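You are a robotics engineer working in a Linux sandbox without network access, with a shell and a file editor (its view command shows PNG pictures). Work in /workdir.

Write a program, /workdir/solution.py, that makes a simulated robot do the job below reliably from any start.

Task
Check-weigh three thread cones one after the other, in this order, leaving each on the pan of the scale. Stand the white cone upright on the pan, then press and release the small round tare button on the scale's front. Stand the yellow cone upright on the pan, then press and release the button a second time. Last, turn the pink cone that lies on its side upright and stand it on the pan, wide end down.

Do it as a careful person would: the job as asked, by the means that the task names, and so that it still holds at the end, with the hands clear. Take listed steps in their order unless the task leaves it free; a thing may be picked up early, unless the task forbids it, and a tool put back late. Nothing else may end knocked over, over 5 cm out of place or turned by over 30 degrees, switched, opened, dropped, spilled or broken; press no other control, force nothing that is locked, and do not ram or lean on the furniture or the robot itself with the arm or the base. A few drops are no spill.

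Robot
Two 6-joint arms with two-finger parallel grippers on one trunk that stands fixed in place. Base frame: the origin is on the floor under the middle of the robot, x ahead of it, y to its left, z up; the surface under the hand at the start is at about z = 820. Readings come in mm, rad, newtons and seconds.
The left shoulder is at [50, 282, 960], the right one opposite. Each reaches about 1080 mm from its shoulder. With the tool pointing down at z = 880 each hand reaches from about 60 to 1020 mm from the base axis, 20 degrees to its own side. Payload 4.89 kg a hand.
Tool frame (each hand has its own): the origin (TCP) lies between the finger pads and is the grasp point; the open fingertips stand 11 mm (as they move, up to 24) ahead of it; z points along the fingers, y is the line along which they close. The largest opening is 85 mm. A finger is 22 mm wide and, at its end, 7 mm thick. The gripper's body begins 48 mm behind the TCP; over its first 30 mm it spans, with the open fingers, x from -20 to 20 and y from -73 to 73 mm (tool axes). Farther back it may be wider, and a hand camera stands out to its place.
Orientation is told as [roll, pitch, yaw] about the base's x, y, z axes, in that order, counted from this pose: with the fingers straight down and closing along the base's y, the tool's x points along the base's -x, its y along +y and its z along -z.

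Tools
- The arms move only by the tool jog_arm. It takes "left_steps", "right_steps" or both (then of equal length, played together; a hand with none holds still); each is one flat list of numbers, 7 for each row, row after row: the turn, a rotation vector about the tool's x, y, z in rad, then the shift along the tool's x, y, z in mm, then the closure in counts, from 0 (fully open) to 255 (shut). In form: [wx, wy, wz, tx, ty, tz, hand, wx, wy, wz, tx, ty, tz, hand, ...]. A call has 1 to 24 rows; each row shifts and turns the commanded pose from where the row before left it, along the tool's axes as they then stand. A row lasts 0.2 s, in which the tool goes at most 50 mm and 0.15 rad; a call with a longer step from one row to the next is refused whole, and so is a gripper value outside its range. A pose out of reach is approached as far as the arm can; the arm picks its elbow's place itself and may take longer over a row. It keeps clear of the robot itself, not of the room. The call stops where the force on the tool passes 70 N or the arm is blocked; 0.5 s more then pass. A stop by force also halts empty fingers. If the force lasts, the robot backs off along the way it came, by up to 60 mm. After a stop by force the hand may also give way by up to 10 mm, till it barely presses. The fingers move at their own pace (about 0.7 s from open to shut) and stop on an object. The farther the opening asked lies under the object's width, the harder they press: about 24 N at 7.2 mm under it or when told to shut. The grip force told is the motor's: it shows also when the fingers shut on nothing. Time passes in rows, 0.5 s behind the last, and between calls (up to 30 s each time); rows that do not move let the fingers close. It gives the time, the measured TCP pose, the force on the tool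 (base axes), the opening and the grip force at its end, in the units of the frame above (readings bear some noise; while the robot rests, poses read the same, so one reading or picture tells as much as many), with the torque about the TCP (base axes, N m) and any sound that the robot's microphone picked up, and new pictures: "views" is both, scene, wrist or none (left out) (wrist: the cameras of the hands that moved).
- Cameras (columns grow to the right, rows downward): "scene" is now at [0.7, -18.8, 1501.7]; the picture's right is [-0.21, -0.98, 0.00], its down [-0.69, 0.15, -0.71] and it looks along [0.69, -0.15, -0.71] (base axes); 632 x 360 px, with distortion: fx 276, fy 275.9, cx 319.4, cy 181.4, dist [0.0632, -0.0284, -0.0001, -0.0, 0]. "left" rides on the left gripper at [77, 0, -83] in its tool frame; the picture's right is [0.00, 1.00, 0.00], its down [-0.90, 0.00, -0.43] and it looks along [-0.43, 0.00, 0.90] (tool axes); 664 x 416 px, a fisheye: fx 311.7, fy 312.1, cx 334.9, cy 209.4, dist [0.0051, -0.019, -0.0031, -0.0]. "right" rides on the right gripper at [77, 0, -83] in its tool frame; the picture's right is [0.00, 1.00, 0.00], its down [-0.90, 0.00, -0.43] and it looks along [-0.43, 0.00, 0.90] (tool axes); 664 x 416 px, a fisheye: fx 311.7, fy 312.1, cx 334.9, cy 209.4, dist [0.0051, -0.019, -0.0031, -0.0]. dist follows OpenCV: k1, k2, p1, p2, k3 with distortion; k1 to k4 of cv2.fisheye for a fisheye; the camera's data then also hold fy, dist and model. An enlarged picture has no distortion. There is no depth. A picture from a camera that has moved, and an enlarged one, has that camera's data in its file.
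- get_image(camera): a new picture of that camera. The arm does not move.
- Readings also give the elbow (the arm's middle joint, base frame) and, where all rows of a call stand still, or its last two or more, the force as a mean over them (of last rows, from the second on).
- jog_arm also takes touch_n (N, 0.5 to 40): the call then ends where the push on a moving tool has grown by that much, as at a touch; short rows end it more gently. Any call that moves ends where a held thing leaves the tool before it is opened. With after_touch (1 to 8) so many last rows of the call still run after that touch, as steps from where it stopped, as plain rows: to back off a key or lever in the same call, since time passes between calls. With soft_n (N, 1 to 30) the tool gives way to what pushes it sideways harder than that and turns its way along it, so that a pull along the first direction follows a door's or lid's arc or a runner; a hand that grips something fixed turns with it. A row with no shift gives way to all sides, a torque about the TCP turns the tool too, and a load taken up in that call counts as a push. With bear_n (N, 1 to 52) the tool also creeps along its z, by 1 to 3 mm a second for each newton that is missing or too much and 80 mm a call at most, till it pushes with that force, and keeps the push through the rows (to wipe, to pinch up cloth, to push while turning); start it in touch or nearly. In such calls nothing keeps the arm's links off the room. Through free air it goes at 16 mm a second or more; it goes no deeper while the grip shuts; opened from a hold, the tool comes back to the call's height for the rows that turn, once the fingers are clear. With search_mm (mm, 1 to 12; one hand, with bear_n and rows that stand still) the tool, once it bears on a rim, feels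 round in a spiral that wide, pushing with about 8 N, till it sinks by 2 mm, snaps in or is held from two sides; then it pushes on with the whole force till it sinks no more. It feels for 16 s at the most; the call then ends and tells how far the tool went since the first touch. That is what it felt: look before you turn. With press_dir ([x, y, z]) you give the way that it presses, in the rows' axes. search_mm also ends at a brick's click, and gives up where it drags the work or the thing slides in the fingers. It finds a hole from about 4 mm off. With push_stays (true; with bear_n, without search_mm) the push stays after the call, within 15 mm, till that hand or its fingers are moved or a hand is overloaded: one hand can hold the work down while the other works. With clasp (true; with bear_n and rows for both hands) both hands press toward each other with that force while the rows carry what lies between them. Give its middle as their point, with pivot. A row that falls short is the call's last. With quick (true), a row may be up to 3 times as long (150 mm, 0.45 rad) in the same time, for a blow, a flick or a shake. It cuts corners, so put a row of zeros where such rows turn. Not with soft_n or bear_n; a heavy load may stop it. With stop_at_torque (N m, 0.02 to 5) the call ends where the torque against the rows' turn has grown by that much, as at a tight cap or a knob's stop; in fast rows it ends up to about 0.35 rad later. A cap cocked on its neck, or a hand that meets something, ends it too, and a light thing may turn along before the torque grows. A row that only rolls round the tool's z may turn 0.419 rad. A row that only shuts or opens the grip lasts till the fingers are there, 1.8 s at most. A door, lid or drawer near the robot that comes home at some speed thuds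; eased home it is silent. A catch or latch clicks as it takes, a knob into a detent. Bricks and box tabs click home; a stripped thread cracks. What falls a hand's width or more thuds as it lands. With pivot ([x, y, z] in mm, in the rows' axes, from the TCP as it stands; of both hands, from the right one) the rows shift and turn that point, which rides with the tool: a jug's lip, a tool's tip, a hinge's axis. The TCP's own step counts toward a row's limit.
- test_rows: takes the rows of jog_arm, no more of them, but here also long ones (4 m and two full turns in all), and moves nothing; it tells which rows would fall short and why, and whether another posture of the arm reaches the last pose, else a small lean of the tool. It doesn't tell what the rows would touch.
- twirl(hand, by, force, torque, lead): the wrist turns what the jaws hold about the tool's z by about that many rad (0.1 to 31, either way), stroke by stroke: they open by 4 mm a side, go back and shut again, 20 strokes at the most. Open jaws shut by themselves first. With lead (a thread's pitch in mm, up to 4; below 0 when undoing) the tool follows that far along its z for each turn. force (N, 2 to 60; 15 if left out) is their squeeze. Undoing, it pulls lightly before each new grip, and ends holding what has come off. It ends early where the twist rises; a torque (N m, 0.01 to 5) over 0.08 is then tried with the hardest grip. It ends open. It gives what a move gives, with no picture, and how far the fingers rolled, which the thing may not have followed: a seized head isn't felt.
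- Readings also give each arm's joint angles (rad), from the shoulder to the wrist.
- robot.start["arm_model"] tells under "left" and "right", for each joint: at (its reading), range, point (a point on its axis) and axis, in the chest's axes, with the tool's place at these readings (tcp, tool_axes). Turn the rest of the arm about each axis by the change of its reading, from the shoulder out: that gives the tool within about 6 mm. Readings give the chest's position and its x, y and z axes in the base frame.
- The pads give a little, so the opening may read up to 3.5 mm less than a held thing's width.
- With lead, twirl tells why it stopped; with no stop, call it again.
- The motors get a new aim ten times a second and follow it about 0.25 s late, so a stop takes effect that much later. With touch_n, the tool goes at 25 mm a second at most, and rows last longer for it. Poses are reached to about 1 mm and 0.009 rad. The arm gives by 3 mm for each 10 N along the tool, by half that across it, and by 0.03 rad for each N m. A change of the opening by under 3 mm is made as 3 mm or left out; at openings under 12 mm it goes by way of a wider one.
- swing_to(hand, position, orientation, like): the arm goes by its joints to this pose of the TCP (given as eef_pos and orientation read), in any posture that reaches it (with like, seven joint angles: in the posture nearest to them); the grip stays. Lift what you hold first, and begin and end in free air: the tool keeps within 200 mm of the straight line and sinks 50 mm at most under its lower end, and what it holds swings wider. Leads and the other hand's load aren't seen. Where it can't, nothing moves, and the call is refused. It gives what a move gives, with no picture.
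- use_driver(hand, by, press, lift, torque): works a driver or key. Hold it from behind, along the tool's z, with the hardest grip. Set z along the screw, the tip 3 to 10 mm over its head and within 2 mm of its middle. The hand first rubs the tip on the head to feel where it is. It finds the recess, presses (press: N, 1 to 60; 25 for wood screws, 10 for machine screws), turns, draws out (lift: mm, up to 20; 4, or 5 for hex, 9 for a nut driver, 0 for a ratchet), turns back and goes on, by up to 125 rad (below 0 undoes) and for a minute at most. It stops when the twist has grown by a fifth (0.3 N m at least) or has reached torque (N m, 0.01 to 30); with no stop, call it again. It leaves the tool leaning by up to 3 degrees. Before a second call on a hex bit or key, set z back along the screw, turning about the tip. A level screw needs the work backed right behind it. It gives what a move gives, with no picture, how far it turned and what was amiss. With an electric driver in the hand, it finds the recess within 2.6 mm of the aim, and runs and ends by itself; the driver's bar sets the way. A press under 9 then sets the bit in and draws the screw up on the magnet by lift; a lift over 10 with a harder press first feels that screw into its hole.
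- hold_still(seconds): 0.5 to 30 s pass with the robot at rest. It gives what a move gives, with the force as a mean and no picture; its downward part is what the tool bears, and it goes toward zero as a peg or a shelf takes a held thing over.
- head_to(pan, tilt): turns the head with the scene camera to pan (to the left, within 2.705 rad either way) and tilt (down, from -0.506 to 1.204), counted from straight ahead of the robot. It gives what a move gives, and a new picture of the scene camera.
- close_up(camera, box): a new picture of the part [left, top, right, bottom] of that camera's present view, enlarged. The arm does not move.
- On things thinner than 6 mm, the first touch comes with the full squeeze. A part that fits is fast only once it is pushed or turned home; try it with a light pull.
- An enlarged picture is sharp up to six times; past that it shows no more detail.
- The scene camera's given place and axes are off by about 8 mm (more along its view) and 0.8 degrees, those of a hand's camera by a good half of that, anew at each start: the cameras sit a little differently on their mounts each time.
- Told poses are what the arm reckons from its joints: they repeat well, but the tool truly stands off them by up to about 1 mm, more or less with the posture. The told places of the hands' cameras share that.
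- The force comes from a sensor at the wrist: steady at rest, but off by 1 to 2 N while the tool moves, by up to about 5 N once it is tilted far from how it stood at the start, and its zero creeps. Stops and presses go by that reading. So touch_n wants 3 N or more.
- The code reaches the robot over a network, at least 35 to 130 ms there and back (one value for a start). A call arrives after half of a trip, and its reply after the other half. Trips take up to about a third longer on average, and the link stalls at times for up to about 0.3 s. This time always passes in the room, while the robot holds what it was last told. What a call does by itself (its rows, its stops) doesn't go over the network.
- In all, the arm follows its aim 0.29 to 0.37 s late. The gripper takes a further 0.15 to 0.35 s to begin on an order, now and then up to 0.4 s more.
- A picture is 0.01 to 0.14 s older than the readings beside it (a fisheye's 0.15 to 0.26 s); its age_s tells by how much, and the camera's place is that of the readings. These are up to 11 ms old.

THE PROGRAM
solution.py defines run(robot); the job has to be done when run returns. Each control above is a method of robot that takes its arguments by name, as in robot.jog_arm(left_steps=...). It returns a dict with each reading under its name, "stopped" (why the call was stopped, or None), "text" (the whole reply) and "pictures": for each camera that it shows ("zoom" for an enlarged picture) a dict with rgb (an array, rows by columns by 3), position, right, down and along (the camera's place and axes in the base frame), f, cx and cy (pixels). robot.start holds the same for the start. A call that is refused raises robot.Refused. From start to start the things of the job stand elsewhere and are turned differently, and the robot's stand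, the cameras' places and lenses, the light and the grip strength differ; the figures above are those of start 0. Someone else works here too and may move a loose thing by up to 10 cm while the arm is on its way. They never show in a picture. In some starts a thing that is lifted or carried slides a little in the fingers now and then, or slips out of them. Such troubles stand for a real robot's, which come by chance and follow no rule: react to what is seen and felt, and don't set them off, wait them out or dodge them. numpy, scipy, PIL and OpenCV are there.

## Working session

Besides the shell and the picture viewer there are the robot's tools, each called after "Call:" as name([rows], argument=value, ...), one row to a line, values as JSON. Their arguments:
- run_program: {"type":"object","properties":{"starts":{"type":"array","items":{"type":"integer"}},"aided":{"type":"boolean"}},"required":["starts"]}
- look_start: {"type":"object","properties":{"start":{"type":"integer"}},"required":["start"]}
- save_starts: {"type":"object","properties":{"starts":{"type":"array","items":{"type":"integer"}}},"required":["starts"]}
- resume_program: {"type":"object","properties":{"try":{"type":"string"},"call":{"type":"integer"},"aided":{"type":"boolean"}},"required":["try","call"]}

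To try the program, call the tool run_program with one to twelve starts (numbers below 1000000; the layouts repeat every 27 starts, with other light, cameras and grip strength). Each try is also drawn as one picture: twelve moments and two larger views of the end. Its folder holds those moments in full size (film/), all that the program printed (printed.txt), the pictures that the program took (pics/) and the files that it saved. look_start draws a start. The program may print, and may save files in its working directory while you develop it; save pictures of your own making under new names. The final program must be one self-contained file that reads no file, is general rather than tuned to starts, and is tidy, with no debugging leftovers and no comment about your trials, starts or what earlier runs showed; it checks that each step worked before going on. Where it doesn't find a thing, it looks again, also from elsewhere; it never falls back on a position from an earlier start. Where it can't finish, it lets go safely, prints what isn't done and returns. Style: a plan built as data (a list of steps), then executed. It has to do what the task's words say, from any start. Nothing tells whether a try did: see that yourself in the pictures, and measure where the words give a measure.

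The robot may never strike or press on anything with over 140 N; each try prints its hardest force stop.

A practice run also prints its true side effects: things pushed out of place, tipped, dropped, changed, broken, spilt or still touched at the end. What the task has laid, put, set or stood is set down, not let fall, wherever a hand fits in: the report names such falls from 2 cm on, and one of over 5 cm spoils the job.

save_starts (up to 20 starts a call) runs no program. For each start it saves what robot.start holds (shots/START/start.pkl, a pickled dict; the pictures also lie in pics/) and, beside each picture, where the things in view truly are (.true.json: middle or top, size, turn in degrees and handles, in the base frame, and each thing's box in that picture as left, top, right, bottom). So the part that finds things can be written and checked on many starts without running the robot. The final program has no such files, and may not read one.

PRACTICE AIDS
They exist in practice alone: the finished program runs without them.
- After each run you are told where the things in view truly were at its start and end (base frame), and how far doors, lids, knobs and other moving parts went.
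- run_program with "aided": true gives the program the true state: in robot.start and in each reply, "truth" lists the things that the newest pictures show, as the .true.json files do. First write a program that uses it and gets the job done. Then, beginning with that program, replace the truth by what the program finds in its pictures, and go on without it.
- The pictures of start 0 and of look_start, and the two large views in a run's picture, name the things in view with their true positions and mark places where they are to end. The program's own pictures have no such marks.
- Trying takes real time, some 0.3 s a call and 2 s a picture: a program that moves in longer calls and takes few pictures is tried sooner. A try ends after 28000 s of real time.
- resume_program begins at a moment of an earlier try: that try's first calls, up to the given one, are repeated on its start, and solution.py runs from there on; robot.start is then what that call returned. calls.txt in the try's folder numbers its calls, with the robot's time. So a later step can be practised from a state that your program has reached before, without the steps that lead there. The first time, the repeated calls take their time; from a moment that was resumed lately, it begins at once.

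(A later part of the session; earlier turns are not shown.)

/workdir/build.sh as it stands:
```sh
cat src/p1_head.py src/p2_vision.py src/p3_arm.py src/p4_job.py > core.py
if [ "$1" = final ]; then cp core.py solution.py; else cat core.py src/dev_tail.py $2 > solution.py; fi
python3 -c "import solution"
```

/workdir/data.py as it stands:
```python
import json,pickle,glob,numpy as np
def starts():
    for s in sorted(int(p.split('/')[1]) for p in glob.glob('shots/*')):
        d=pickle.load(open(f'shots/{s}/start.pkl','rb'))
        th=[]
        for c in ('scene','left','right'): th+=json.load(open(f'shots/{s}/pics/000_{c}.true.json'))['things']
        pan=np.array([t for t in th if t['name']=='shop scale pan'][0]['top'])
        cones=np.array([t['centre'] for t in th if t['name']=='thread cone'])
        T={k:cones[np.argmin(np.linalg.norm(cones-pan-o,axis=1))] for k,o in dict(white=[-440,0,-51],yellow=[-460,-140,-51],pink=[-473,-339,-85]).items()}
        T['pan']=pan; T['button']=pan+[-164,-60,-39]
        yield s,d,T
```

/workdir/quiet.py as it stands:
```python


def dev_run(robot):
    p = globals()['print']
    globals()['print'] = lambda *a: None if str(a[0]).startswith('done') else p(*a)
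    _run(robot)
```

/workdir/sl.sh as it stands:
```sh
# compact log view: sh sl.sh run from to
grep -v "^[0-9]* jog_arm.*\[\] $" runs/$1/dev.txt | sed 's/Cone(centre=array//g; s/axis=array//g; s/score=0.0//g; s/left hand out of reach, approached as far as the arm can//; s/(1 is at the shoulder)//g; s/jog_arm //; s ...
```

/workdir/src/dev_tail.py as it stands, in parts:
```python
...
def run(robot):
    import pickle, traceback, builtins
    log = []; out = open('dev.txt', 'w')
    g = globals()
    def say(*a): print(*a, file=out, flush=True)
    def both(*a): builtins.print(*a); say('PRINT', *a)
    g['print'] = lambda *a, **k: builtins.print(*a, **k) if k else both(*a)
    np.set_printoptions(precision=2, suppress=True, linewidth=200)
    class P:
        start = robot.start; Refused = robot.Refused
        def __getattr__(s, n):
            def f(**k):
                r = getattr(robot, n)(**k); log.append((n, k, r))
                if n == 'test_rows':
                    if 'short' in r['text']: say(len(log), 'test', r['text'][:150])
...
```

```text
  File "solution.py", line 690, in find_scale
    self.clear_view()
    ~~~~~~~~~~~~~~~^^
  File "solution.py", line 664, in clear_view
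    arm.travel(arm.rest)
    ~~~~~~~~~~^^^^^^^^^^
  File "solution.py", line 569, in travel
    self.move(*self.way_to(pose))
    ~~~~~~~~~^^^^^^^^^^^^^^^^^^^^
  File "solution.py", line 553, in move
    touched = self.jog(self.rows(self.between(self.pose, path, step, 0.12)), **options)
  File "solution.py", line 538, in jog
    self.reading = self.send(self.robot.jog_arm, rows[first:first + 24], **options)
                   ~~~~~~~~~^^^^^^^^^^^^^^^^^^^^^^^^^^^^^^^^^^^^^^^^^^^^^^^^^^^^^^^
  File "solution.py", line 522, in send
    return control(**{f"{self.side}_steps": [value for row in rows for value in row]}, **options)
  File "solution.py", line 1024, in f
    say(len(log), n, r['time_s'], h[0], r[h + '_eef_pos'], r[h + '_orientation'], 'w', r[h + '_gripper_width'], 'F', r[h + '_contact_force'], list(r['pictures']), str(ex)[:150] if ex else '')
    ~~~^^^^^^^^^^^^^^^^^^^^^^^^^^^^^^^^^^^^^^^^^^^^^^^^^^^^^^^^^^^^^^^^^^^^^^^^^^^^^^^^^^^^^^^^^^^^^^^^^^^^^^^^^^^^^^^^^^^^^^^^^^^^^^^^^^^^^^^^^^^^^^^^^^^^^^^^^^^^^^^^^^^^^^^^^^^^^^^^^^^^^^^^
  File "solution.py", line 1010, in say
    def say(*a): print(*a, file=out, flush=True)
                 ~~~~~^^^^^^^^^^^^^^^^^^^^^^^^^^
TypeError: dev_run.<locals>.<lambda>() got an unexpected keyword argument 'file'

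During handling of the above exception, another exception occurred:

Traceback (most recent call last):
  File "solution.py", line 1042, in run
    both(traceback.format_exc())
    ~~~~^^^^^^^^^^^^^^^^^^^^^^^^
  File "solution.py", line 1011, in both
    def both(*a): builtins.print(*a); say('PRINT', *a)
                                      ~~~^^^^^^^^^^^^^
  File "solution.py", line 1010, in say
    def say(*a): print(*a, file=out, flush=True)
                 ~~~~~^^^^^^^^^^^^^^^^^^^^^^^^^^
TypeError: dev_run.<locals>.<lambda>() got an unexpected keyword argument 'file'

start 23: the program crashed; ended at 6 s after 1 calls; force stops 0; side effects: none; picture: runs/014_start23/film.png
truly, at the start (base frame, mm): thread cone middle [437.0, 117.0, 874.0], turned -104.0 degrees; shop scale pan top [860.0, 120.0, 925.0], turned -90.0 degrees; shop scale tare button middle [696.0, 60.0, 884.0], slid to -0.0 (shut 0.0, open 2.0); thread cone middle [400.0, -20.0, 874.0], turned 180.0 degrees; thread cone middle [387.0, -219.0, 840.0], turned 180.0 degrees; thread cone middle [560.0, -370.0, 874.0], turned 180.0 degrees; rubber stamp middle [560.0, -170.0, 859.0], turned -90.0 degrees; thread cone middle [640.0, -360.0, 874.0], turned -130.0 degrees; spent cardboard core middle [560.0, 250.0, 874.0], turned 180.0 degrees; thread cone middle [720.0, -270.0, 874.0], turned 70.0 degrees; thread cone middle [584.0, -460.0, 877.0], turned -142.0 degrees; thread cone middle [720.0, -350.0, 874.0], turned -80.0 degrees; thread cone middle [635.0, -459.0, 877.0], turned -179.0 degrees; lid middle [697.0, -559.0, 1000.0], turned to 112.0 degrees (shut 0.0, open 130.0); nail brush middle [570.0, 140.0, 837.0], turned -90.0 degrees; ink pad middle [710.0, -140.0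, 828.0], turned -90.0 degrees
truly, at the end (base frame, mm): thread cone middle [437.0, 117.0, 874.0], turned -104.0 degrees; shop scale pan top [860.0, 120.0, 925.0], turned -90.0 degrees; shop scale tare button middle [696.0, 60.0, 884.0], slid to -0.0 (shut 0.0, open 2.0); thread cone middle [400.0, -20.0, 874.0], turned 180.0 degrees; thread cone middle [387.0, -219.0, 840.0], turned 180.0 degrees; spent cardboard core middle [560.0, 250.0, 874.0], turned 180.0 degrees; nail brush middle [570.0, 140.0, 837.0], turned -90.0 degrees
truly, parts that move: shop scale tare button slides from 0 (shut) to 2 (open) mm: -0 at the start, -0 to -0 on the way, -0 at the end; lid turns from 0 (shut) to 130 (open) degrees: 112 at the start, 112 to 112 on the way, 112 at the end
e "solution.py", line 1040, in run
    (g.get('dev_run') or _run)(P())
    ~~~~~~~~~~~~~~~~~~~~~~~~~~^^^^^
  File "solution.py", line 1050, in dev_run
    _run(robot)
    ~~~~^^^^^^^
  File "solution.py", line 995, in run
    getattr(job, step)(*arguments)
    ~~~~~~~~~~~~~~~~~~^^^^^^^^^^^^
  File "solution.py", line 690, in find_scale
    self.clear_view()
    ~~~~~~~~~~~~~~~^^
  File "solution.py", line 664, in clear_view
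    arm.travel(arm.rest)
    ~~~~~~~~~~^^^^^^^^^^
  File "solution.py", line 569, in travel
    self.move(*self.way_to(pose))
    ~~~~~~~~~^^^^^^^^^^^^^^^^^^^^
  File "solution.py", line 553, in move
    touched = self.jog(self.rows(self.between(self.pose, path, step, 0.12)), **options)
  File "solution.py", line 538, in jog
    self.reading = self.send(self.robot.jog_arm, rows[first:first + 24], **options)
                   ~~~~~~~~~^^^^^^^^^^^^^^^^^^^^^^^^^^^^^^^^^^^^^^^^^^^^^^^^^^^^^^^
  File "solution.py", line 522, in send
    return control(**{f"{self.side}_steps": [value for row in rows for value in row]}, **options)
  File "solution.py", line 1024, in f
    say(len(log), n, r['time_s'], h[0], r[h + '_eef_pos'], r[h + '_orientation'], 'w', r[h + '_gripper_width'], 'F', r[h + '_contact_force'], list(r['pictures']), str(ex)[:150] if ex else '')
    ~~~^^^^^^^^^^^^^^^^^^^^^^^^^^^^^^^^^^^^^^^^^^^^^^^^^^^^^^^^^^^^^^^^^^^^^^^^^^^^^^^^^^^^^^^^^^^^^^^^^^^^^^^^^^^^^^^^^^^^^^^^^^^^^^^^^^^^^^^^^^^^^^^^^^^^^^^^^^^^^^^^^^^^^^^^^^^^^^^^^^^^^^^^
  File "solution.py", line 1010, in say
    def say(*a): print(*a, file=out, flush=True)
                 ~~~~~^^^^^^^^^^^^^^^^^^^^^^^^^^
TypeError: dev_run.<locals>.<lambda>() got an unexpected keyword argument 'file'

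During handling of the above exception, another exception occurred:

Traceback (most recent call last):
  File "solution.py", line 1042, in run
    both(traceback.format_exc())
    ~~~~^^^^^^^^^^^^^^^^^^^^^^^^
  File "solution.py", line 1011, in both
    def both(*a): builtins.print(*a); say('PRINT', *a)
                                      ~~~^^^^^^^^^^^^^
  File "solution.py", line 1010, in say
    def say(*a): print(*a, file=out, flush=True)
                 ~~~~~^^^^^^^^^^^^^^^^^^^^^^^^^^
TypeError: dev_run.<locals>.<lambda>() got an unexpected keyword argument 'file'

start 24: the program crashed; ended at 6 s after 1 calls; force stops 0; side effects: none; picture: runs/014_start24/film.png
truly, at the start (base frame, mm): thread cone middle [432.0, 103.0, 874.0], turned -86.0 degrees; shop scale pan top [860.0, 120.0, 925.0], turned -90.0 degrees; shop scale tare button middle [696.0, 60.0, 884.0], slid to -0.0 (shut 0.0, open 2.0); thread cone middle [403.0, -2.0, 874.0], turned 97.0 degrees; thread cone middle [387.0, -219.0, 840.0], turned 180.0 degrees; spent cardboard core middle [560.0, 250.0, 874.0], turned 180.0 degrees; nail brush middle [570.0, 140.0, 837.0], turned -90.0 degrees; rubber stamp middle [560.0, -170.0, 859.0], turned -90.0 degrees; thread cone middle [560.0, -370.0, 874.0], turned 180.0 degrees; thread cone middle [640.0, -360.0, 874.0], turned -130.0 degrees; index card middle [555.0, -15.0, 821.0], turned -90.0 degrees; thread cone middle [720.0, -270.0, 874.0], turned 70.0 degrees; fresh shade label middle [645.0, -15.0, 822.0], turned -90.0 degrees; label backing card middle [645.0, -15.0, 821.0], turned 180.0 degrees; thread cone middle [720.0, -350.0, 874.0], turned -80.0 degrees; shop scale middle [840.0, 120.0, 1030.0], turned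 -90.0 degrees
truly, at the end (base frame, mm): thread cone middle [432.0, 103.0, 874.0], turned -86.0 degrees; shop scale pan top [860.0, 120.0, 925.0], turned -90.0 degrees; shop scale tare button middle [696.0, 60.0, 884.0], slid to -0.0 (shut 0.0, open 2.0); thread cone middle [403.0, -2.0, 874.0], turned 97.0 degrees; thread cone middle [387.0, -219.0, 840.0], turned 180.0 degrees; spent cardboard core middle [560.0, 250.0, 874.0], turned 180.0 degrees; nail brush middle [570.0, 140.0, 837.0], turned -90.0 degrees; index card middle [555.0, -15.0, 821.0], turned -90.0 degrees; fresh shade label middle [645.0, -15.0, 822.0], turned -90.0 degrees; label backing card middle [645.0, -15.0, 821.0], turned 180.0 degrees; shop scale middle [840.0, 120.0, 1030.0], turned -90.0 degrees
truly, parts that move: shop scale tare button slides from 0 (shut) to 2 (open) mm: -0 at the start, -0 to -0 on the way, -0 at the end
e "solution.py", line 1040, in run
    (g.get('dev_run') or _run)(P())
    ~~~~~~~~~~~~~~~~~~~~~~~~~~^^^^^
  File "solution.py", line 1050, in dev_run
    _run(robot)
    ~~~~^^^^^^^
  File "solution.py", line 995, in run
    getattr(job, step)(*arguments)
    ~~~~~~~~~~~~~~~~~~^^^^^^^^^^^^
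  File "solution.py", line 690, in find_scale
    self.clear_view()
    ~~~~~~~~~~~~~~~^^
  File "solution.py", line 664, in clear_view
    arm.travel(arm.rest)
    ~~~~~~~~~~^^^^^^^^^^
  File "solution.py", line 569, in travel
    self.move(*self.way_to(pose))
    ~~~~~~~~~^^^^^^^^^^^^^^^^^^^^
  File "solution.py", line 553, in move
    touched = self.jog(self.rows(self.between(self.pose, path, step, 0.12)), **options)
  File "solution.py", line 538, in jog
    self.reading = self.send(self.robot.jog_arm, rows[first:first + 24], **options)
                   ~~~~~~~~~^^^^^^^^^^^^^^^^^^^^^^^^^^^^^^^^^^^^^^^^^^^^^^^^^^^^^^^
  File "solution.py", line 522, in send
    return control(**{f"{self.side}_steps": [value for row in rows for value in row]}, **options)
  File "solution.py", line 1024, in f
    say(len(log), n, r['time_s'], h[0], r[h + '_eef_pos'], r[h + '_orientation'], 'w', r[h + '_gripper_width'], 'F', r[h + '_contact_force'], list(r['pictures']), str(ex)[:150] if ex else '')
    ~~~^^^^^^^^^^^^^^^^^^^^^^^^^^^^^^^^^^^^^^^^^^^^^^^^^^^^^^^^^^^^^^^^^^^^^^^^^^^^^^^^^^^^^^^^^^^^^^^^^^^^^^^^^^^^^^^^^^^^^^^^^^^^^^^^^^^^^^^^^^^^^^^^^^^^^^^^^^^^^^^^^^^^^^^^^^^^^^^^^^^^^^^^
  File "solution.py", line 1010, in say
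    def say(*a): print(*a, file=out, flush=True)
                 ~~~~~^^^^^^^^^^^^^^^^^^^^^^^^^^
TypeError: dev_run.<locals>.<lambda>() got an unexpected keyword argument 'file'

During handling of the above exception, another exception occurred:

Traceback (most recent call last):
  File "solution.py", line 1042, in run
    both(traceback.format_exc())
    ~~~~^^^^^^^^^^^^^^^^^^^^^^^^
  File "solution.py", line 1011, in both
    def both(*a): builtins.print(*a); say('PRINT', *a)
                                      ~~~^^^^^^^^^^^^^
  File "solution.py", line 1010, in say
    def say(*a): print(*a, file=out, flush=True)
                 ~~~~~^^^^^^^^^^^^^^^^^^^^^^^^^^
TypeError: dev_run.<locals>.<lambda>() got an unexpected keyword argument 'file'

start 25: the program crashed; ended at 6 s after 1 calls; force stops 0; side effects: none; picture: runs/014_start25/film.png
truly, at the start (base frame, mm): thread cone middle [370.0, 120.0, 874.0], turned 180.0 degrees; shop scale pan top [810.0, 120.0, 925.0], turned -90.0 degrees; shop scale tare button middle [646.0, 60.0, 884.0], slid to -0.0 (shut 0.0, open 2.0); thread cone middle [353.0, -37.0, 874.0], turned 124.0 degrees; thread cone middle [337.0, -219.0, 840.0], turned 180.0 degrees; spent cardboard core middle [510.0, 250.0, 874.0], turned 180.0 degrees; rubber stamp middle [510.0, -170.0, 859.0], turned -90.0 degrees; thread cone middle [670.0, -270.0, 874.0], turned 70.0 degrees; nail brush middle [520.0, 140.0, 837.0], turned -90.0 degrees; thread cone middle [590.0, -360.0, 874.0], turned -130.0 degrees; thread cone middle [510.0, -370.0, 874.0], turned 180.0 degrees; ink pad middle [660.0, -140.0, 828.0], turned -90.0 degrees; thread cone middle [670.0, -350.0, 874.0], turned -80.0 degrees; thread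 cone middle [740.0, -255.0, 874.0], turned 170.0 degrees; index card middle [505.0, -15.0, 821.0], turned -90.0 degrees; fresh shade label middle [595.0, -15.0, 822.0], turned -90.0 degrees
truly, at the end (base frame, mm): thread cone middle [370.0, 120.0, 874.0], turned 180.0 degrees; shop scale pan top [810.0, 120.0, 925.0], turned -90.0 degrees; shop scale tare button middle [646.0, 60.0, 884.0], slid to -0.0 (shut 0.0, open 2.0); thread cone middle [353.0, -37.0, 874.0], turned 124.0 degrees; thread cone middle [337.0, -219.0, 840.0], turned 180.0 degrees; spent cardboard core middle [510.0, 250.0, 874.0], turned 180.0 degrees; nail brush middle [520.0, 140.0, 837.0], turned -90.0 degrees; shop scale middle [790.0, 120.0, 1030.0], turned -90.0 degrees; index card middle [505.0, -15.0, 821.0], turned -90.0 degrees; fresh shade label middle [595.0, -15.0, 822.0], turned -90.0 degrees; label backing card middle [595.0, -15.0, 821.0], turned 180.0 degrees
truly, parts that move: shop scale tare button slides from 0 (shut) to 2 (open) mm: -0 at the start, -0 to -0 on the way, -0 at the end
e "solution.py", line 1040, in run
    (g.get('dev_run') or _run)(P())
    ~~~~~~~~~~~~~~~~~~~~~~~~~~^^^^^
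  File "solution.py", line 1050, in dev_run
    _run(robot)
    ~~~~^^^^^^^
  File "solution.py", line 995, in run
    getattr(job, step)(*arguments)
    ~~~~~~~~~~~~~~~~~~^^^^^^^^^^^^
  File "solution.py", line 690, in find_scale
    self.clear_view()
    ~~~~~~~~~~~~~~~^^
  File "solution.py", line 664, in clear_view
    arm.travel(arm.rest)
    ~~~~~~~~~~^^^^^^^^^^
  File "solution.py", line 569, in travel
    self.move(*self.way_to(pose))
    ~~~~~~~~~^^^^^^^^^^^^^^^^^^^^
  File "solution.py", line 553, in move
    touched = self.jog(self.rows(self.between(self.pose, path, step, 0.12)), **options)
  File "solution.py", line 538, in jog
    self.reading = self.send(self.robot.jog_arm, rows[first:first + 24], **options)
                   ~~~~~~~~~^^^^^^^^^^^^^^^^^^^^^^^^^^^^^^^^^^^^^^^^^^^^^^^^^^^^^^^
  File "solution.py", line 522, in send
    return control(**{f"{self.side}_steps": [value for row in rows for value in row]}, **options)
  File "solution.py", line 1024, in f
    say(len(log), n, r['time_s'], h[0], r[h + '_eef_pos'], r[h + '_orientation'], 'w', r[h + '_gripper_width'], 'F', r[h + '_contact_force'], list(r['pictures']), str(ex)[:150] if ex else '')
    ~~~^^^^^^^^^^^^^^^^^^^^^^^^^^^^^^^^^^^^^^^^^^^^^^^^^^^^^^^^^^^^^^^^^^^^^^^^^^^^^^^^^^^^^^^^^^^^^^^^^^^^^^^^^^^^^^^^^^^^^^^^^^^^^^^^^^^^^^^^^^^^^^^^^^^^^^^^^^^^^^^^^^^^^^^^^^^^^^^^^^^^^^^^
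  File "solution.py", line 1010, in say
    def say(*a): print(*a, file=out, flush=True)
                 ~~~~~^^^^^^^^^^^^^^^^^^^^^^^^^^
TypeError: dev_run.<locals>.<lambda>() got an unexpected keyword argument 'file'

During handling of the above exception, another exception occurred:

Traceback (most recent call last):
  File "solution.py", line 1042, in run
    both(traceback.format_exc())
    ~~~~^^^^^^^^^^^^^^^^^^^^^^^^
  File "solution.py", line 1011, in both
    def both(*a): builtins.print(*a); say('PRINT', *a)
                                      ~~~^^^^^^^^^^^^^
  File "solution.py", line 1010, in say
    def say(*a): print(*a, file=out, flush=True)
                 ~~~~~^^^^^^^^^^^^^^^^^^^^^^^^^^
TypeError: dev_run.<locals>.<lambda>() got an unexpected keyword argument 'file'

start 26: the program crashed; ended at 6 s after 1 calls; force stops 0; side effects: none; picture: runs/014_start26/film.png
truly, at the start (base frame, mm): thread cone middle [370.0, 170.0, 874.0], turned 180.0 degrees; shop scale pan top [810.0, 170.0, 925.0], turned -90.0 degrees; shop scale tare button middle [646.0, 110.0, 884.0], slid to -0.0 (shut 0.0, open 2.0); thread cone middle [369.0, 27.0, 874.0], turned -164.0 degrees; thread cone middle [337.0, -169.0, 840.0], turned 180.0 degrees; spent cardboard core middle [510.0, 300.0, 874.0], turned 180.0 degrees; rubber stamp middle [510.0, -120.0, 859.0], turned -90.0 degrees; thread cone middle [670.0, -220.0, 874.0], turned 70.0 degrees; thread cone middle [590.0, -310.0, 874.0], turned -130.0 degrees; thread cone middle [510.0, -320.0, 874.0], turned 180.0 degrees; nail brush middle [520.0, 190.0, 837.0], turned -90.0 degrees; thread cone middle [670.0, -300.0, 874.0], turned -80.0 degrees; thread cone middle [740.0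, -205.0, 874.0], turned 170.0 degrees; ink pad middle [660.0, -90.0, 828.0], turned -90.0 degrees; thread cone middle [534.0, -410.0, 877.0], turned -142.0 degrees; thread cone middle [585.0, -409.0, 877.0], turned -179.0 degrees
truly, at the end (base frame, mm): thread cone middle [370.0, 170.0, 874.0], turned 180.0 degrees; shop scale pan top [810.0, 170.0, 925.0], turned -90.0 degrees; shop scale tare button middle [646.0, 110.0, 884.0], slid to -0.0 (shut 0.0, open 2.0); thread cone middle [369.0, 27.0, 874.0], turned -164.0 degrees; thread cone middle [337.0, -169.0, 840.0], turned 180.0 degrees; spent cardboard core middle [510.0, 300.0, 874.0], turned 180.0 degrees; nail brush middle [520.0, 190.0, 837.0], turned -90.0 degrees; index card middle [505.0, 35.0, 821.0], turned -90.0 degrees; shop scale middle [790.0, 170.0, 1030.0], turned -90.0 degrees; fresh shade label middle [595.0, 35.0, 822.0], turned -90.0 degrees; label backing card middle [595.0, 35.0, 821.0], turned 180.0 degrees
truly, parts that move: shop scale tare button slides from 0 (shut) to 2 (open) mm: -0 at the start, -0 to -0 on the way, -0 at the end
e "solution.py", line 1040, in run
    (g.get('dev_run') or _run)(P())
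    ~~~~~~~~~~~~~~~~~~~~~~~~~~^^^^^
  File "solution.py", line 1050, in dev_run
    _run(robot)
    ~~~~^^^^^^^
  File "solution.py", line 995, in run
    getattr(job, step)(*arguments)
    ~~~~~~~~~~~~~~~~~~^^^^^^^^^^^^
  File "solution.py", line 690, in find_scale
    self.clear_view()
    ~~~~~~~~~~~~~~~^^
  File "solution.py", line 664, in clear_view
    arm.travel(arm.rest)
    ~~~~~~~~~~^^^^^^^^^^
  File "solution.py", line 569, in travel
    self.move(*self.way_to(pose))
    ~~~~~~~~~^^^^^^^^^^^^^^^^^^^^
  File "solution.py", line 553, in move
    touched = self.jog(self.rows(self.between(self.pose, path, step, 0.12)), **options)
  File "solution.py", line 538, in jog
    self.reading = self.send(self.robot.jog_arm, rows[first:first + 24], **options)
                   ~~~~~~~~~^^^^^^^^^^^^^^^^^^^^^^^^^^^^^^^^^^^^^^^^^^^^^^^^^^^^^^^
  File "solution.py", line 522, in send
    return control(**{f"{self.side}_steps": [value for row in rows for value in row]}, **options)
  File "solution.py", line 1024, in f
    say(len(log), n, r['time_s'], h[0], r[h + '_eef_pos'], r[h + '_orientation'], 'w', r[h + '_gripper_width'], 'F', r[h + '_contact_force'], list(r['pictures']), str(ex)[:150] if ex else '')
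    ~~~^^^^^^^^^^^^^^^^^^^^^^^^^^^^^^^^^^^^^^^^^^^^^^^^^^^^^^^^^^^^^^^^^^^^^^^^^^^^^^^^^^^^^^^^^^^^^^^^^^^^^^^^^^^^^^^^^^^^^^^^^^^^^^^^^^^^^^^^^^^^^^^^^^^^^^^^^^^^^^^^^^^^^^^^^^^^^^^^^^^^^^^^
  File "solution.py", line 1010, in say
    def say(*a): print(*a, file=out, flush=True)
                 ~~~~~^^^^^^^^^^^^^^^^^^^^^^^^^^
TypeError: dev_run.<locals>.<lambda>() got an unexpected keyword argument 'file'

During handling of the above exception, another exception occurred:

Traceback (most recent call last):
  File "solution.py", line 1042, in run
    both(traceback.format_exc())
    ~~~~^^^^^^^^^^^^^^^^^^^^^^^^
  File "solution.py", line 1011, in both
    def both(*a): builtins.print(*a); say('PRINT', *a)
                                      ~~~^^^^^^^^^^^^^
  File "solution.py", line 1010, in say
    def say(*a): print(*a, file=out, flush=True)
                 ~~~~~^^^^^^^^^^^^^^^^^^^^^^^^^^
TypeError: dev_run.<locals>.<lambda>() got an unexpected keyword argument 'file'
```

```bash
cd /workdir && rm quiet.py && python3 - <<'EOF'
s=open('src/dev_tail.py').read()
s=s.replace("def say(*a): print(*a, file=out, flush=True)","def say(*a): builtins.print(*a, file=out, flush=True)")
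s=s.replace("    def both(*a): builtins.print(*a); say('PRINT', *a)\n","    def both(*a):\n        if not str(a[0]).startswith('done') or 'hands clear' in str(a[0]): builtins.print(*a)\n        say('PRINT', *a)\n")
s=s.replace("g['print'] = lambda *a, **k: builtins.print(*a, **k) if k else both(*a)","g['print'] = both")
s=s.replace("both(traceback.format_exc())","say(traceback.format_exc()); both(traceback.format_exc()[-300:])")
open('src/dev_tail.py','w').write(s)
EOF
sh build.sh dev
```

```text
(no output)
```

Call:
run_program(starts=[17])

```text
start 17: the program ran to its end; ended at 223 s after 137 calls; force stops 0; side effects: none; picture: runs/015_start17/film.png
truly, at the start (base frame, mm): thread cone middle [356.0, 119.0, 874.0], turned -117.0 degrees; shop scale pan top [810.0, 120.0, 925.0], turned -90.0 degrees; shop scale tare button middle [646.0, 60.0, 884.0], slid to -0.0 (shut 0.0, open 2.0); thread cone middle [363.0, -22.0, 874.0], turned -72.0 degrees; thread cone middle [337.0, -219.0, 840.0], turned 180.0 degrees; spent cardboard core middle [510.0, 250.0, 874.0], turned 180.0 degrees; nail brush middle [520.0, 140.0, 837.0], turned -90.0 degrees; rubber stamp middle [510.0, -170.0, 859.0], turned -90.0 degrees; thread cone middle [510.0, -370.0, 874.0], turned 180.0 degrees; thread cone middle [670.0, -270.0, 874.0], turned 70.0 degrees; thread cone middle [590.0, -360.0, 874.0], turned -130.0 degrees; thread cone middle [670.0, -350.0, 874.0], turned -80.0 degrees; ink pad middle [660.0, -140.0, 828.0], turned -90.0 degrees; thread cone middle [740.0, -255.0, 874.0], turned 170.0 degrees; shop scale middle [790.0, 120.0, 1030.0], turned -90.0 degrees; thread cone middle [534.0, -460.0, 877.0], turned -142.0 degrees
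truly, at the end (base frame, mm): thread cone middle [764.0, 36.0, 979.0], turned -100.0 degrees; shop scale pan top [810.0, 120.0, 925.0], turned -90.0 degrees; shop scale tare button middle [646.0, 60.0, 884.0], slid to -0.0 (shut 0.0, open 2.0); thread cone middle [757.0, 122.0, 979.0], turned -41.0 degrees; thread cone middle [763.0, 210.0, 979.0], turned 179.0 degrees; spent cardboard core middle [510.0, 250.0, 874.0], turned 180.0 degrees; nail brush middle [520.0, 140.0, 837.0], turned -90.0 degrees
truly, parts that move: shop scale tare button slides from 0 (shut) to 2 (open) mm: -0 at the start, -0 to 1.7 on the way, -0 at the end; lid turns from 0 (shut) to 130 (open) degrees: -0 at the start, -0 to -0 on the way, -0 at the end; light switch rocker turns from -7 (shut) to 7 (open) degrees: 7 at the start, 7 to 7 on the way, 7 at the end
white cone: the cone slipped out
white cone: the cone slipped out
done: leave all three cones standing on the pan, hands clear
```

Call:
run_program(starts=[18,19,20,21,22,23,24,25])

```text
start 18: the program ran to its end; ended at 191 s after 106 calls; force stops 0; side effects: none; picture: runs/016_start18/film.png
truly, at the start (base frame, mm): thread cone middle [405.0, 106.0, 874.0], turned -159.0 degrees; shop scale pan top [860.0, 120.0, 925.0], turned -90.0 degrees; shop scale tare button middle [696.0, 60.0, 884.0], slid to -0.0 (shut 0.0, open 2.0); thread cone middle [417.0, -29.0, 874.0], turned 88.0 degrees; thread cone middle [387.0, -219.0, 840.0], turned 180.0 degrees; rubber stamp middle [560.0, -170.0, 859.0], turned -90.0 degrees; spent cardboard core middle [560.0, 250.0, 874.0], turned 180.0 degrees; thread cone middle [560.0, -370.0, 874.0], turned -180.0 degrees; thread cone middle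 [720.0, -270.0, 874.0], turned 70.0 degrees; ink pad middle [710.0, -140.0, 828.0], turned -90.0 degrees; thread cone middle [640.0, -360.0, 874.0], turned -130.0 degrees; index card middle [555.0, -15.0, 821.0], turned -90.0 degrees; fresh shade label middle [645.0, -15.0, 822.0], turned -90.0 degrees; label backing card middle [645.0, -15.0, 821.0], turned -180.0 degrees; thread cone middle [720.0, -350.0, 874.0], turned -80.0 degrees; nail brush middle [570.0, 140.0, 837.0], turned -90.0 degrees
truly, at the end (base frame, mm): thread cone middle [811.0, 35.0, 979.0], turned -144.0 degrees; shop scale pan top [860.0, 120.0, 925.0], turned -90.0 degrees; shop scale tare button middle [696.0, 60.0, 884.0], slid to -0.0 (shut 0.0, open 2.0); thread cone middle [804.0, 121.0, 979.0], turned 115.0 degrees; thread cone middle [809.0, 209.0, 979.0], turned 178.0 degrees; spent cardboard core middle [560.0, 250.0, 874.0], turned 180.0 degrees
truly, parts that move: shop scale tare button slides from 0 (shut) to 2 (open) mm: -0 at the start, -0 to 1.7 on the way, -0 at the end; supplies drawer slides from 0 (shut) to 320 (open) mm: 0 at the start, 0 to 0 on the way, 0 at the end; lid turns from 0 (shut) to 130 (open) degrees: -0 at the start, -0 to -0 on the way, -0 at the end; light switch rocker turns from -7 (shut) to 7 (open) degrees: 7 at the start, 7 to 7 on the way, 7 at the end
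done: leave all three cones standing on the pan, hands clear

start 19: the program ran to its end; ended at 268 s after 159 calls; force stops 0; side effects: none; picture: runs/016_start19/film.png
truly, at the start (base frame, mm): thread cone middle [420.0, 120.0, 874.0], turned 180.0 degrees; shop scale pan top [860.0, 120.0, 925.0], turned -90.0 degrees; shop scale tare button middle [696.0, 60.0, 884.0], slid to -0.0 (shut 0.0, open 2.0); thread cone middle [406.0, -3.0, 874.0], turned 48.0 degrees; thread cone middle [387.0, -219.0, 840.0], turned 180.0 degrees; spent cardboard core middle [560.0, 250.0, 874.0], turned 180.0 degrees; rubber stamp middle [560.0, -170.0, 859.0], turned -90.0 degrees; thread cone middle [560.0, -370.0, 874.0], turned -180.0 degrees; nail brush middle [570.0, 140.0, 837.0], turned -90.0 degrees; thread cone middle [640.0, -360.0, 874.0], turned -130.0 degrees; thread cone middle [720.0, -270.0, 874.0], turned 70.0 degrees; ink pad middle [710.0, -140.0, 828.0], turned -90.0 degrees; index card middle [555.0, -15.0, 821.0], turned -90.0 degrees; thread cone middle [720.0, -350.0, 874.0], turned -80.0 degrees; fresh shade label middle [645.0, -15.0, 822.0], turned -90.0 degrees; label backing card middle [645.0, -15.0, 821.0], turned -180.0 degrees
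truly, at the end (base frame, mm): thread cone middle [810.0, 39.0, 979.0], turned -165.0 degrees; shop scale pan top [860.0, 120.0, 925.0], turned -90.0 degrees; shop scale tare button middle [696.0, 60.0, 884.0], slid to -0.0 (shut 0.0, open 2.0); thread cone middle [802.0, 124.0, 979.0], turned 71.0 degrees; thread cone middle [802.0, 212.0, 979.0], turned 179.0 degrees; spent cardboard core middle [560.0, 250.0, 874.0], turned 180.0 degrees
truly, parts that move: shop scale tare button slides from 0 (shut) to 2 (open) mm: -0 at the start, -0 to 1.3 on the way, -0 at the end; supplies drawer slides from 0 (shut) to 320 (open) mm: 0 at the start, 0 to 0 on the way, 0 at the end; lid turns from 0 (shut) to 130 (open) degrees: -0 at the start, -0 to -0 on the way, -0 at the end; sample drawer slides from 0 (shut) to 320 (open) mm: 0 at the start, 0 to 0 on the way, 0 at the end; light switch rocker turns from -7 (shut) to 7 (open) degrees: 7 at the start, 7 to 7 on the way, 7 at the end
yellow cone: the cone slipped out
done: leave all three cones standing on the pan, hands clear

start 20: the program ran to its end; ended at 184 s after 106 calls; force stops 0; side effects: none; picture: runs/016_start20/film.png
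truly, at the start (base frame, mm): thread cone middle [377.0, 158.0, 874.0], turned -158.0 degrees; shop scale pan top [810.0, 170.0, 925.0], turned -90.0 degrees; shop scale tare button middle [646.0, 110.0, 884.0], slid to -0.0 (shut 0.0, open 2.0); thread cone middle [346.0, 12.0, 874.0], turned 44.0 degrees; thread cone middle [337.0, -169.0, 840.0], turned 180.0 degrees; spent cardboard core middle [510.0, 300.0, 874.0], turned 180.0 degrees; nail brush middle [520.0, 190.0, 837.0], turned -90.0 degrees; rubber stamp middle [510.0, -120.0, 859.0], turned -90.0 degrees; thread cone middle [510.0, -320.0, 874.0], turned 180.0 degrees; thread cone middle [670.0, -220.0, 874.0], turned 70.0 degrees; thread cone middle [590.0, -310.0, 874.0], turned -130.0 degrees; index card middle [505.0, 35.0, 821.0], turned -90.0 degrees; ink pad middle [660.0, -90.0, 828.0], turned -90.0 degrees; shop scale middle [790.0, 170.0, 1030.0], turned -90.0 degrees; fresh shade label middle [595.0, 35.0, 822.0], turned -90.0 degrees; label backing card middle [595.0, 35.0, 821.0], turned 180.0 degrees
truly, at the end (base frame, mm): thread cone middle [763.0, 84.0, 979.0], turned -148.0 degrees; shop scale pan top [810.0, 170.0, 925.0], turned -90.0 degrees; shop scale tare button middle [646.0, 110.0, 884.0], slid to -0.0 (shut 0.0, open 2.0); thread cone middle [757.0, 171.0, 979.0], turned 72.0 degrees; thread cone middle [768.0, 257.0, 979.0], turned 179.0 degrees; spent cardboard core middle [510.0, 300.0, 874.0], turned 180.0 degrees; nail brush middle [520.0, 190.0, 837.0], turned -90.0 degrees
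truly, parts that move: shop scale tare button slides from 0 (shut) to 2 (open) mm: -0 at the start, -0 to 1.7 on the way, -0 at the end; lid turns from 0 (shut) to 130 (open) degrees: -0 at the start, -0 to -0 on the way, -0 at the end; light switch rocker turns from -7 (shut) to 7 (open) degrees: 7 at the start, 7 to 7 on the way, 7 at the end
done: leave all three cones standing on the pan, hands clear

start 21: the program ran to its end; ended at 193 s after 109 calls; force stops 0; side effects: none; picture: runs/016_start21/film.png
truly, at the start (base frame, mm): thread cone middle [435.0, 130.0, 874.0], turned -54.0 degrees; shop scale pan top [860.0, 120.0, 925.0], turned -90.0 degrees; shop scale tare button middle [696.0, 60.0, 884.0], slid to -0.0 (shut 0.0, open 2.0); thread cone middle [400.0, -20.0, 874.0], turned 180.0 degrees; thread cone middle [387.0, -219.0, 840.0], turned 180.0 degrees; rubber stamp middle [560.0, -170.0, 859.0], turned -90.0 degrees; thread cone middle [560.0, -370.0, 874.0], turned 180.0 degrees; thread cone middle [640.0, -360.0, 874.0], turned -130.0 degrees; thread cone middle [720.0, -270.0, 874.0], turned 70.0 degrees; spent cardboard core middle [560.0, 250.0, 874.0], turned 180.0 degrees; ink pad middle [710.0, -140.0, 828.0], turned -90.0 degrees; thread cone middle [720.0, -350.0, 874.0], turned -80.0 degrees; nail brush middle [570.0, 140.0, 837.0], turned -90.0 degrees; index card middle [555.0, -15.0, 821.0], turned -90.0 degrees; thread cone middle [584.0, -460.0, 877.0], turned -142.0 degrees; thread cone middle [790.0, -255.0, 874.0], turned 170.0 degrees
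truly, at the end (base frame, mm): thread cone middle [808.0, 35.0, 979.0], turned -44.0 degrees; shop scale pan top [860.0, 120.0, 925.0], turned -90.0 degrees; shop scale tare button middle [696.0, 60.0, 884.0], slid to -0.0 (shut 0.0, open 2.0); thread cone middle [801.0, 122.0, 979.0], turned -152.0 degrees; thread cone middle [801.0, 211.0, 979.0], turned 178.0 degrees; spent cardboard core middle [560.0, 250.0, 874.0], turned 180.0 degrees
truly, parts that move: shop scale tare button slides from 0 (shut) to 2 (open) mm: -0 at the start, -0 to 1.6 on the way, -0 at the end; supplies drawer slides from 0 (shut) to 320 (open) mm: 0 at the start, 0 to 0 on the way, 0 at the end; lid turns from 0 (shut) to 130 (open) degrees: -0 at the start, -0 to -0 on the way, -0 at the end; sample drawer slides from 0 (shut) to 320 (open) mm: 0 at the start, 0 to 0 on the way, 0 at the end; light switch rocker turns from -7 (shut) to 7 (open) degrees: 7 at the start, 7 to 7 on the way, 7 at the end
done: leave all three cones standing on the pan, hands clear

start 22: the program ran to its end; ended at 204 s after 122 calls; force stops 0; side effects: none; picture: runs/016_start22/film.png
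truly, at the start (base frame, mm): thread cone middle [411.0, 154.0, 874.0], turned -148.0 degrees; shop scale pan top [860.0, 170.0, 925.0], turned -90.0 degrees; shop scale tare button middle [696.0, 110.0, 884.0], slid to -0.0 (shut 0.0, open 2.0); thread cone middle [399.0, 48.0, 874.0], turned 42.0 degrees; thread cone middle [387.0, -169.0, 840.0], turned 180.0 degrees; rubber stamp middle [560.0, -120.0, 859.0], turned -90.0 degrees; thread cone middle [560.0, -320.0, 874.0], turned -180.0 degrees; thread cone middle [720.0, -220.0, 874.0], turned 70.0 degrees; thread cone middle [640.0, -310.0, 874.0], turned -130.0 degrees; ink pad middle [710.0, -90.0, 828.0], turned -90.0 degrees; index card middle [555.0, 35.0, 821.0], turned -90.0 degrees; thread cone middle [720.0, -300.0, 874.0], turned -80.0 degrees; fresh shade label middle [645.0, 35.0, 822.0], turned -90.0 degrees; thread cone middle [790.0, -205.0, 874.0], turned 170.0 degrees; label backing card middle [645.0, 35.0, 821.0], turned -180.0 degrees; spent cardboard core middle [560.0, 300.0, 874.0], turned 180.0 degrees
truly, at the end (base frame, mm): thread cone middle [810.0, 86.0, 979.0], turned -140.0 degrees; shop scale pan top [860.0, 170.0, 925.0], turned -90.0 degrees; shop scale tare button middle [696.0, 110.0, 884.0], slid to -0.0 (shut 0.0, open 2.0); thread cone middle [805.0, 171.0, 979.0], turned 67.0 degrees; thread cone middle [805.0, 259.0, 979.0], turned 178.0 degrees; spent cardboard core middle [560.0, 300.0, 874.0], turned 180.0 degrees; nail brush middle [570.0, 190.0, 837.0], turned -90.0 degrees
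truly, parts that move: shop scale tare button slides from 0 (shut) to 2 (open) mm: -0 at the start, -0 to 1.6 on the way, -0 at the end; lid turns from 0 (shut) to 130 (open) degrees: -0 at the start, -0 to -0 on the way, -0 at the end; supplies drawer slides from 0 (shut) to 320 (open) mm: 0 at the start, 0 to 0 on the way, 0 at the end; light switch rocker turns from -7 (shut) to 7 (open) degrees: 7 at the start, 7 to 7 on the way, 7 at the end
yellow cone: the cone slipped out
done: leave all three cones standing on the pan, hands clear

start 23: the program ran to its end; ended at 184 s after 107 calls; force stops 0; side effects: none; picture: runs/016_start23/film.png
truly, at the start (base frame, mm): thread cone middle [437.0, 117.0, 874.0], turned -104.0 degrees; shop scale pan top [860.0, 120.0, 925.0], turned -90.0 degrees; shop scale tare button middle [696.0, 60.0, 884.0], slid to -0.0 (shut 0.0, open 2.0); thread cone middle [400.0, -20.0, 874.0], turned 180.0 degrees; thread cone middle [387.0, -219.0, 840.0], turned 180.0 degrees; thread cone middle [560.0, -370.0, 874.0], turned 180.0 degrees; rubber stamp middle [560.0, -170.0, 859.0], turned -90.0 degrees; thread cone middle [640.0, -360.0, 874.0], turned -130.0 degrees; spent cardboard core middle [560.0, 250.0, 874.0], turned 180.0 degrees; thread cone middle [720.0, -270.0, 874.0], turned 70.0 degrees; thread cone middle [584.0, -460.0, 877.0], turned -142.0 degrees; thread cone middle [720.0, -350.0, 874.0], turned -80.0 degrees; thread cone middle [635.0, -459.0, 877.0], turned -179.0 degrees; lid middle [697.0, -559.0, 1000.0], turned to 112.0 degrees (shut 0.0, open 130.0); nail brush middle [570.0, 140.0, 837.0], turned -90.0 degrees; ink pad middle [710.0, -140.0, 828.0], turned -90.0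 degrees
truly, at the end (base frame, mm): thread cone middle [810.0, 36.0, 979.0], turned -92.0 degrees; shop scale pan top [860.0, 120.0, 925.0], turned -90.0 degrees; shop scale tare button middle [696.0, 60.0, 884.0], slid to -0.0 (shut 0.0, open 2.0); thread cone middle [804.0, 122.0, 979.0], turned -153.0 degrees; thread cone middle [805.0, 211.0, 979.0], turned 179.0 degrees; spent cardboard core middle [560.0, 250.0, 874.0], turned 180.0 degrees
truly, parts that move: shop scale tare button slides from 0 (shut) to 2 (open) mm: -0 at the start, -0 to 1.4 on the way, -0 at the end; lid turns from 0 (shut) to 130 (open) degrees: 112 at the start, -0 to 112 on the way, -0 at the end; supplies drawer slides from 0 (shut) to 320 (open) mm: 0 at the start, 0 to 0 on the way, 0 at the end; light switch rocker turns from -7 (shut) to 7 (open) degrees: 7 at the start, 7 to 7 on the way, 7 at the end
done: leave all three cones standing on the pan, hands clear

start 24: the program ran to its end; ended at 187 s after 105 calls; force stops 0; side effects: none; picture: runs/016_start24/film.png
truly, at the start (base frame, mm): thread cone middle [432.0, 103.0, 874.0], turned -86.0 degrees; shop scale pan top [860.0, 120.0, 925.0], turned -90.0 degrees; shop scale tare button middle [696.0, 60.0, 884.0], slid to -0.0 (shut 0.0, open 2.0); thread cone middle [403.0, -2.0, 874.0], turned 97.0 degrees; thread cone middle [387.0, -219.0, 840.0], turned 180.0 degrees; spent cardboard core middle [560.0, 250.0, 874.0], turned 180.0 degrees; nail brush middle [570.0, 140.0, 837.0], turned -90.0 degrees; rubber stamp middle [560.0, -170.0, 859.0], turned -90.0 degrees; thread cone middle [560.0, -370.0, 874.0], turned 180.0 degrees; thread cone middle [640.0, -360.0, 874.0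], turned -130.0 degrees; index card middle [555.0, -15.0, 821.0], turned -90.0 degrees; thread cone middle [720.0, -270.0, 874.0], turned 70.0 degrees; fresh shade label middle [645.0, -15.0, 822.0], turned -90.0 degrees; label backing card middle [645.0, -15.0, 821.0], turned 180.0 degrees; thread cone middle [720.0, -350.0, 874.0], turned -80.0 degrees; shop scale middle [840.0, 120.0, 1030.0], turned -90.0 degrees
truly, at the end (base frame, mm): thread cone middle [811.0, 35.0, 979.0], turned -72.0 degrees; shop scale pan top [860.0, 120.0, 925.0], turned -90.0 degrees; shop scale tare button middle [696.0, 60.0, 884.0], slid to -0.0 (shut 0.0, open 2.0); thread cone middle [805.0, 121.0, 979.0], turned 122.0 degrees; thread cone middle [813.0, 208.0, 979.0], turned 178.0 degrees; spent cardboard core middle [560.0, 250.0, 874.0], turned 180.0 degrees
truly, parts that move: shop scale tare button slides from 0 (shut) to 2 (open) mm: -0 at the start, -0 to 1.7 on the way, -0 at the end; supplies drawer slides from 0 (shut) to 320 (open) mm: 0 at the start, 0 to 0 on the way, 0 at the end; lid turns from 0 (shut) to 130 (open) degrees: -0 at the start, -0 to -0 on the way, -0 at the end; light switch rocker turns from -7 (shut) to 7 (open) degrees: 7 at the start, 7 to 7 on the way, 7 at the end
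done: leave all three cones standing on the pan, hands clear

start 25: the program ran to its end; ended at 184 s after 107 calls; force stops 0; side effects: none; picture: runs/016_start25/film.png
truly, at the start (base frame, mm): thread cone middle [370.0, 120.0, 874.0], turned 180.0 degrees; shop scale pan top [810.0, 120.0, 925.0], turned -90.0 degrees; shop scale tare button middle [646.0, 60.0, 884.0], slid to -0.0 (shut 0.0, open 2.0); thread cone middle [353.0, -37.0, 874.0], turned 124.0 degrees; thread cone middle [337.0, -219.0, 840.0], turned 180.0 degrees; spent cardboard core middle [510.0, 250.0, 874.0], turned 180.0 degrees; rubber stamp middle [510.0, -170.0, 859.0], turned -90.0 degrees; thread cone middle [670.0, -270.0, 874.0], turned 70.0 degrees; nail brush middle [520.0, 140.0, 837.0], turned -90.0 degrees; thread cone middle [590.0, -360.0, 874.0], turned -130.0 degrees; thread cone middle [510.0, -370.0, 874.0], turned 180.0 degrees; ink pad middle [660.0, -140.0, 828.0], turned -90.0 degrees; thread cone middle [670.0, -350.0, 874.0], turned -80.0 degrees; thread cone middle [740.0, -255.0, 874.0], turned 170.0 degrees; index card middle [505.0, -15.0, 821.0], turned -90.0 degrees; fresh shade label middle [595.0, -15.0, 822.0], turned -90.0 degrees
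truly, at the end (base frame, mm): thread cone middle [764.0, 35.0, 979.0], turned -165.0 degrees; shop scale pan top [810.0, 120.0, 925.0], turned -90.0 degrees; shop scale tare button middle [646.0, 60.0, 884.0], slid to -0.0 (shut 0.0, open 2.0); thread cone middle [757.0, 121.0, 979.0], turned 158.0 degrees; thread cone middle [767.0, 208.0, 979.0], turned 178.0 degrees; spent cardboard core middle [510.0, 250.0, 874.0], turned 180.0 degrees; nail brush middle [520.0, 140.0, 837.0], turned -90.0 degrees
truly, parts that move: shop scale tare button slides from 0 (shut) to 2 (open) mm: -0 at the start, -0 to 1.4 on the way, -0 at the end; supplies drawer slides from 0 (shut) to 320 (open) mm: 0 at the start, 0 to 0 on the way, 0 at the end; lid turns from 0 (shut) to 130 (open) degrees: -0 at the start, -0 to -0 on the way, -0 at the end; light switch rocker turns from -7 (shut) to 7 (open) degrees: 7 at the start, 7 to 7 on the way, 7 at the end
done: leave all three cones standing on the pan, hands clear
```

```bash
cd /workdir && cat > st.py <<'EOF'
# per-run statistics: first hand sighting against the layout, least scores
import sys, re, glob, numpy as np
from data import starts
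T={s:t for s,_,t in starts()}
for d in sys.argv[1:]:
    s=int(d.split('start')[1]); t=T[s%27]; L=open(d+'/dev.txt').read().split('\n')
    first={}; sc=[]; again=[]; held=[]; n=0
    for i,l in enumerate(L):
        m=re.search(r"spot_cones (.*)", l)
        if m:
            c,r=eval(m[1]); n+=1
            if n>3:
                if r: first.setdefault(c,round(float(np.linalg.norm(np.array(r[0][0])-t[c])),1))
                sc.append(r[0][2] if r else 0)
        m=re.search(r"spot_again .*, ([-0-9.]+)\)$", l)
        if m: again.append(float(m[1]))
        if 'spot_held (None' in l: held.append('None')
    z=[l.split()[-1][0] for l in L if 'shows_zero' in l]
    print(s, list(first.values()), 'min', min(sc), min(again), held, ''.join(z), 'clicks', sum('click' in l for l in L), 'tests short', sum(' test ' in l for l in L))
EOF
python3 st.py runs/015_* runs/016_*; sh sl.sh 016_start19 "slipped" "wide end" 150 | grep -E "spot_cones|PRINT| test " | head -24; ls runs/016_start23/film | tr '\n' ' '
```

```text
17 [0.2, 0.6, 1.0] min 0.7 0.83 [] TT clicks 2 tests short 0
18 [0.8, 0.9, 1.6] min 0.73 0.83 [] TT clicks 2 tests short 2
19 [0.7, 0.6, 1.1] min 0.69 0.73 ['None'] TT clicks 2 tests short 3
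20 [0.9, 1.0, 1.6] min 0.81 0.81 [] TT clicks 2 tests short 0
21 [0.6, 0.5, 1.8] min 0.66 0.77 [] TT clicks 2 tests short 2
22 [0.8, 1.4, 1.8] min 0.7 0.81 [] TT clicks 2 tests short 0
23 [0.2, 0.4, 1.3] min 0.71 0.79 ['None'] TT clicks 2 tests short 2
24 [0.3, 1.0, 1.0] min 0.72 0.82 [] TT clicks 2 tests short 2
25 [0.4, 0.7, 1.8] min 0.77 0.82 [] TT clicks 2 tests short 0
PRINT yellow cone: the cone slipped out
   > spot_cones ('yellow', [([451.5, 23.7, 874.0], 'up', 0.79), ([455.8, 7.3, 840.5], -68, 0.33), ([447.6, 28.5, 840.5], 111, 0.31)])
   > spot_cones ('yellow', [([449.8, 23.3, 874.0], 'up', 0.84), ([462.5, 14.8, 840.5], -30, 0.36), ([444.9, 24.8, 840.5], 152, 0.35)])
   > spot_cones ('yellow', [([802.0, 124.7, 979.0], 'up', 0.7), ([811.3, 122.4, 979.0], 'inv', 0.37), ([817.8, 121.6, 945.5], -13, 0.35)])
PRINT done: stand the yellow cone on the pan
PRINT done: press and release the tare button a second time
   > spot_cones ('pink', [([386.9, -220.0, 840.5], -114, 0.81), ([388.0, -217.6, 840.5], 72, 0.62), ([396.8, -202.8, 874.0], 'up', 0.42)])
   > spot_cones ('pink', [([843.8, 206.2, 945.5], -9, 0.73), ([841.8, 207.4, 945.5], 179, 0.54), ([834.3, 210.7, 979.0], 'up', 0.53)])
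   > spot_cones ('pink', [([844.1, 205.3, 945.5], -9, 0.74), ([837.7, 205.9, 945.5], 171, 0.55), ([857.3, 205.6, 979.0], 'up', 0.46)])
119 test : row 16, 17, 18, 19 (row 16: joint 6 at its end ; short by 5.0 mm and 0.087 rad; another posture of t
   > spot_cones ('pink', [([419.5, 121.2, 840.5], -24, 0.8), ([416.4, 122.5, 840.5], 164, 0.6), ([404.2, 127.5, 874.0], 'up', 0.43)])
   > spot_cones ('pink', [([803.3, 213.0, 979.0], 'up', 0.78), ([817.7, 216.8, 945.5], 21, 0.34), ([799.9, 212.1, 979.0], 'inv', 0.33)])
PRINT done: stand the pink cone on the pan, wide end down
00_0s.png 01_17s.png 02_28s.png 03_51s.png 04_62s.png 05_80s.png 06_91s.png 07_110s.png 08_126s.png 09_147s.png 10_164s.png 11_184s.png 
```

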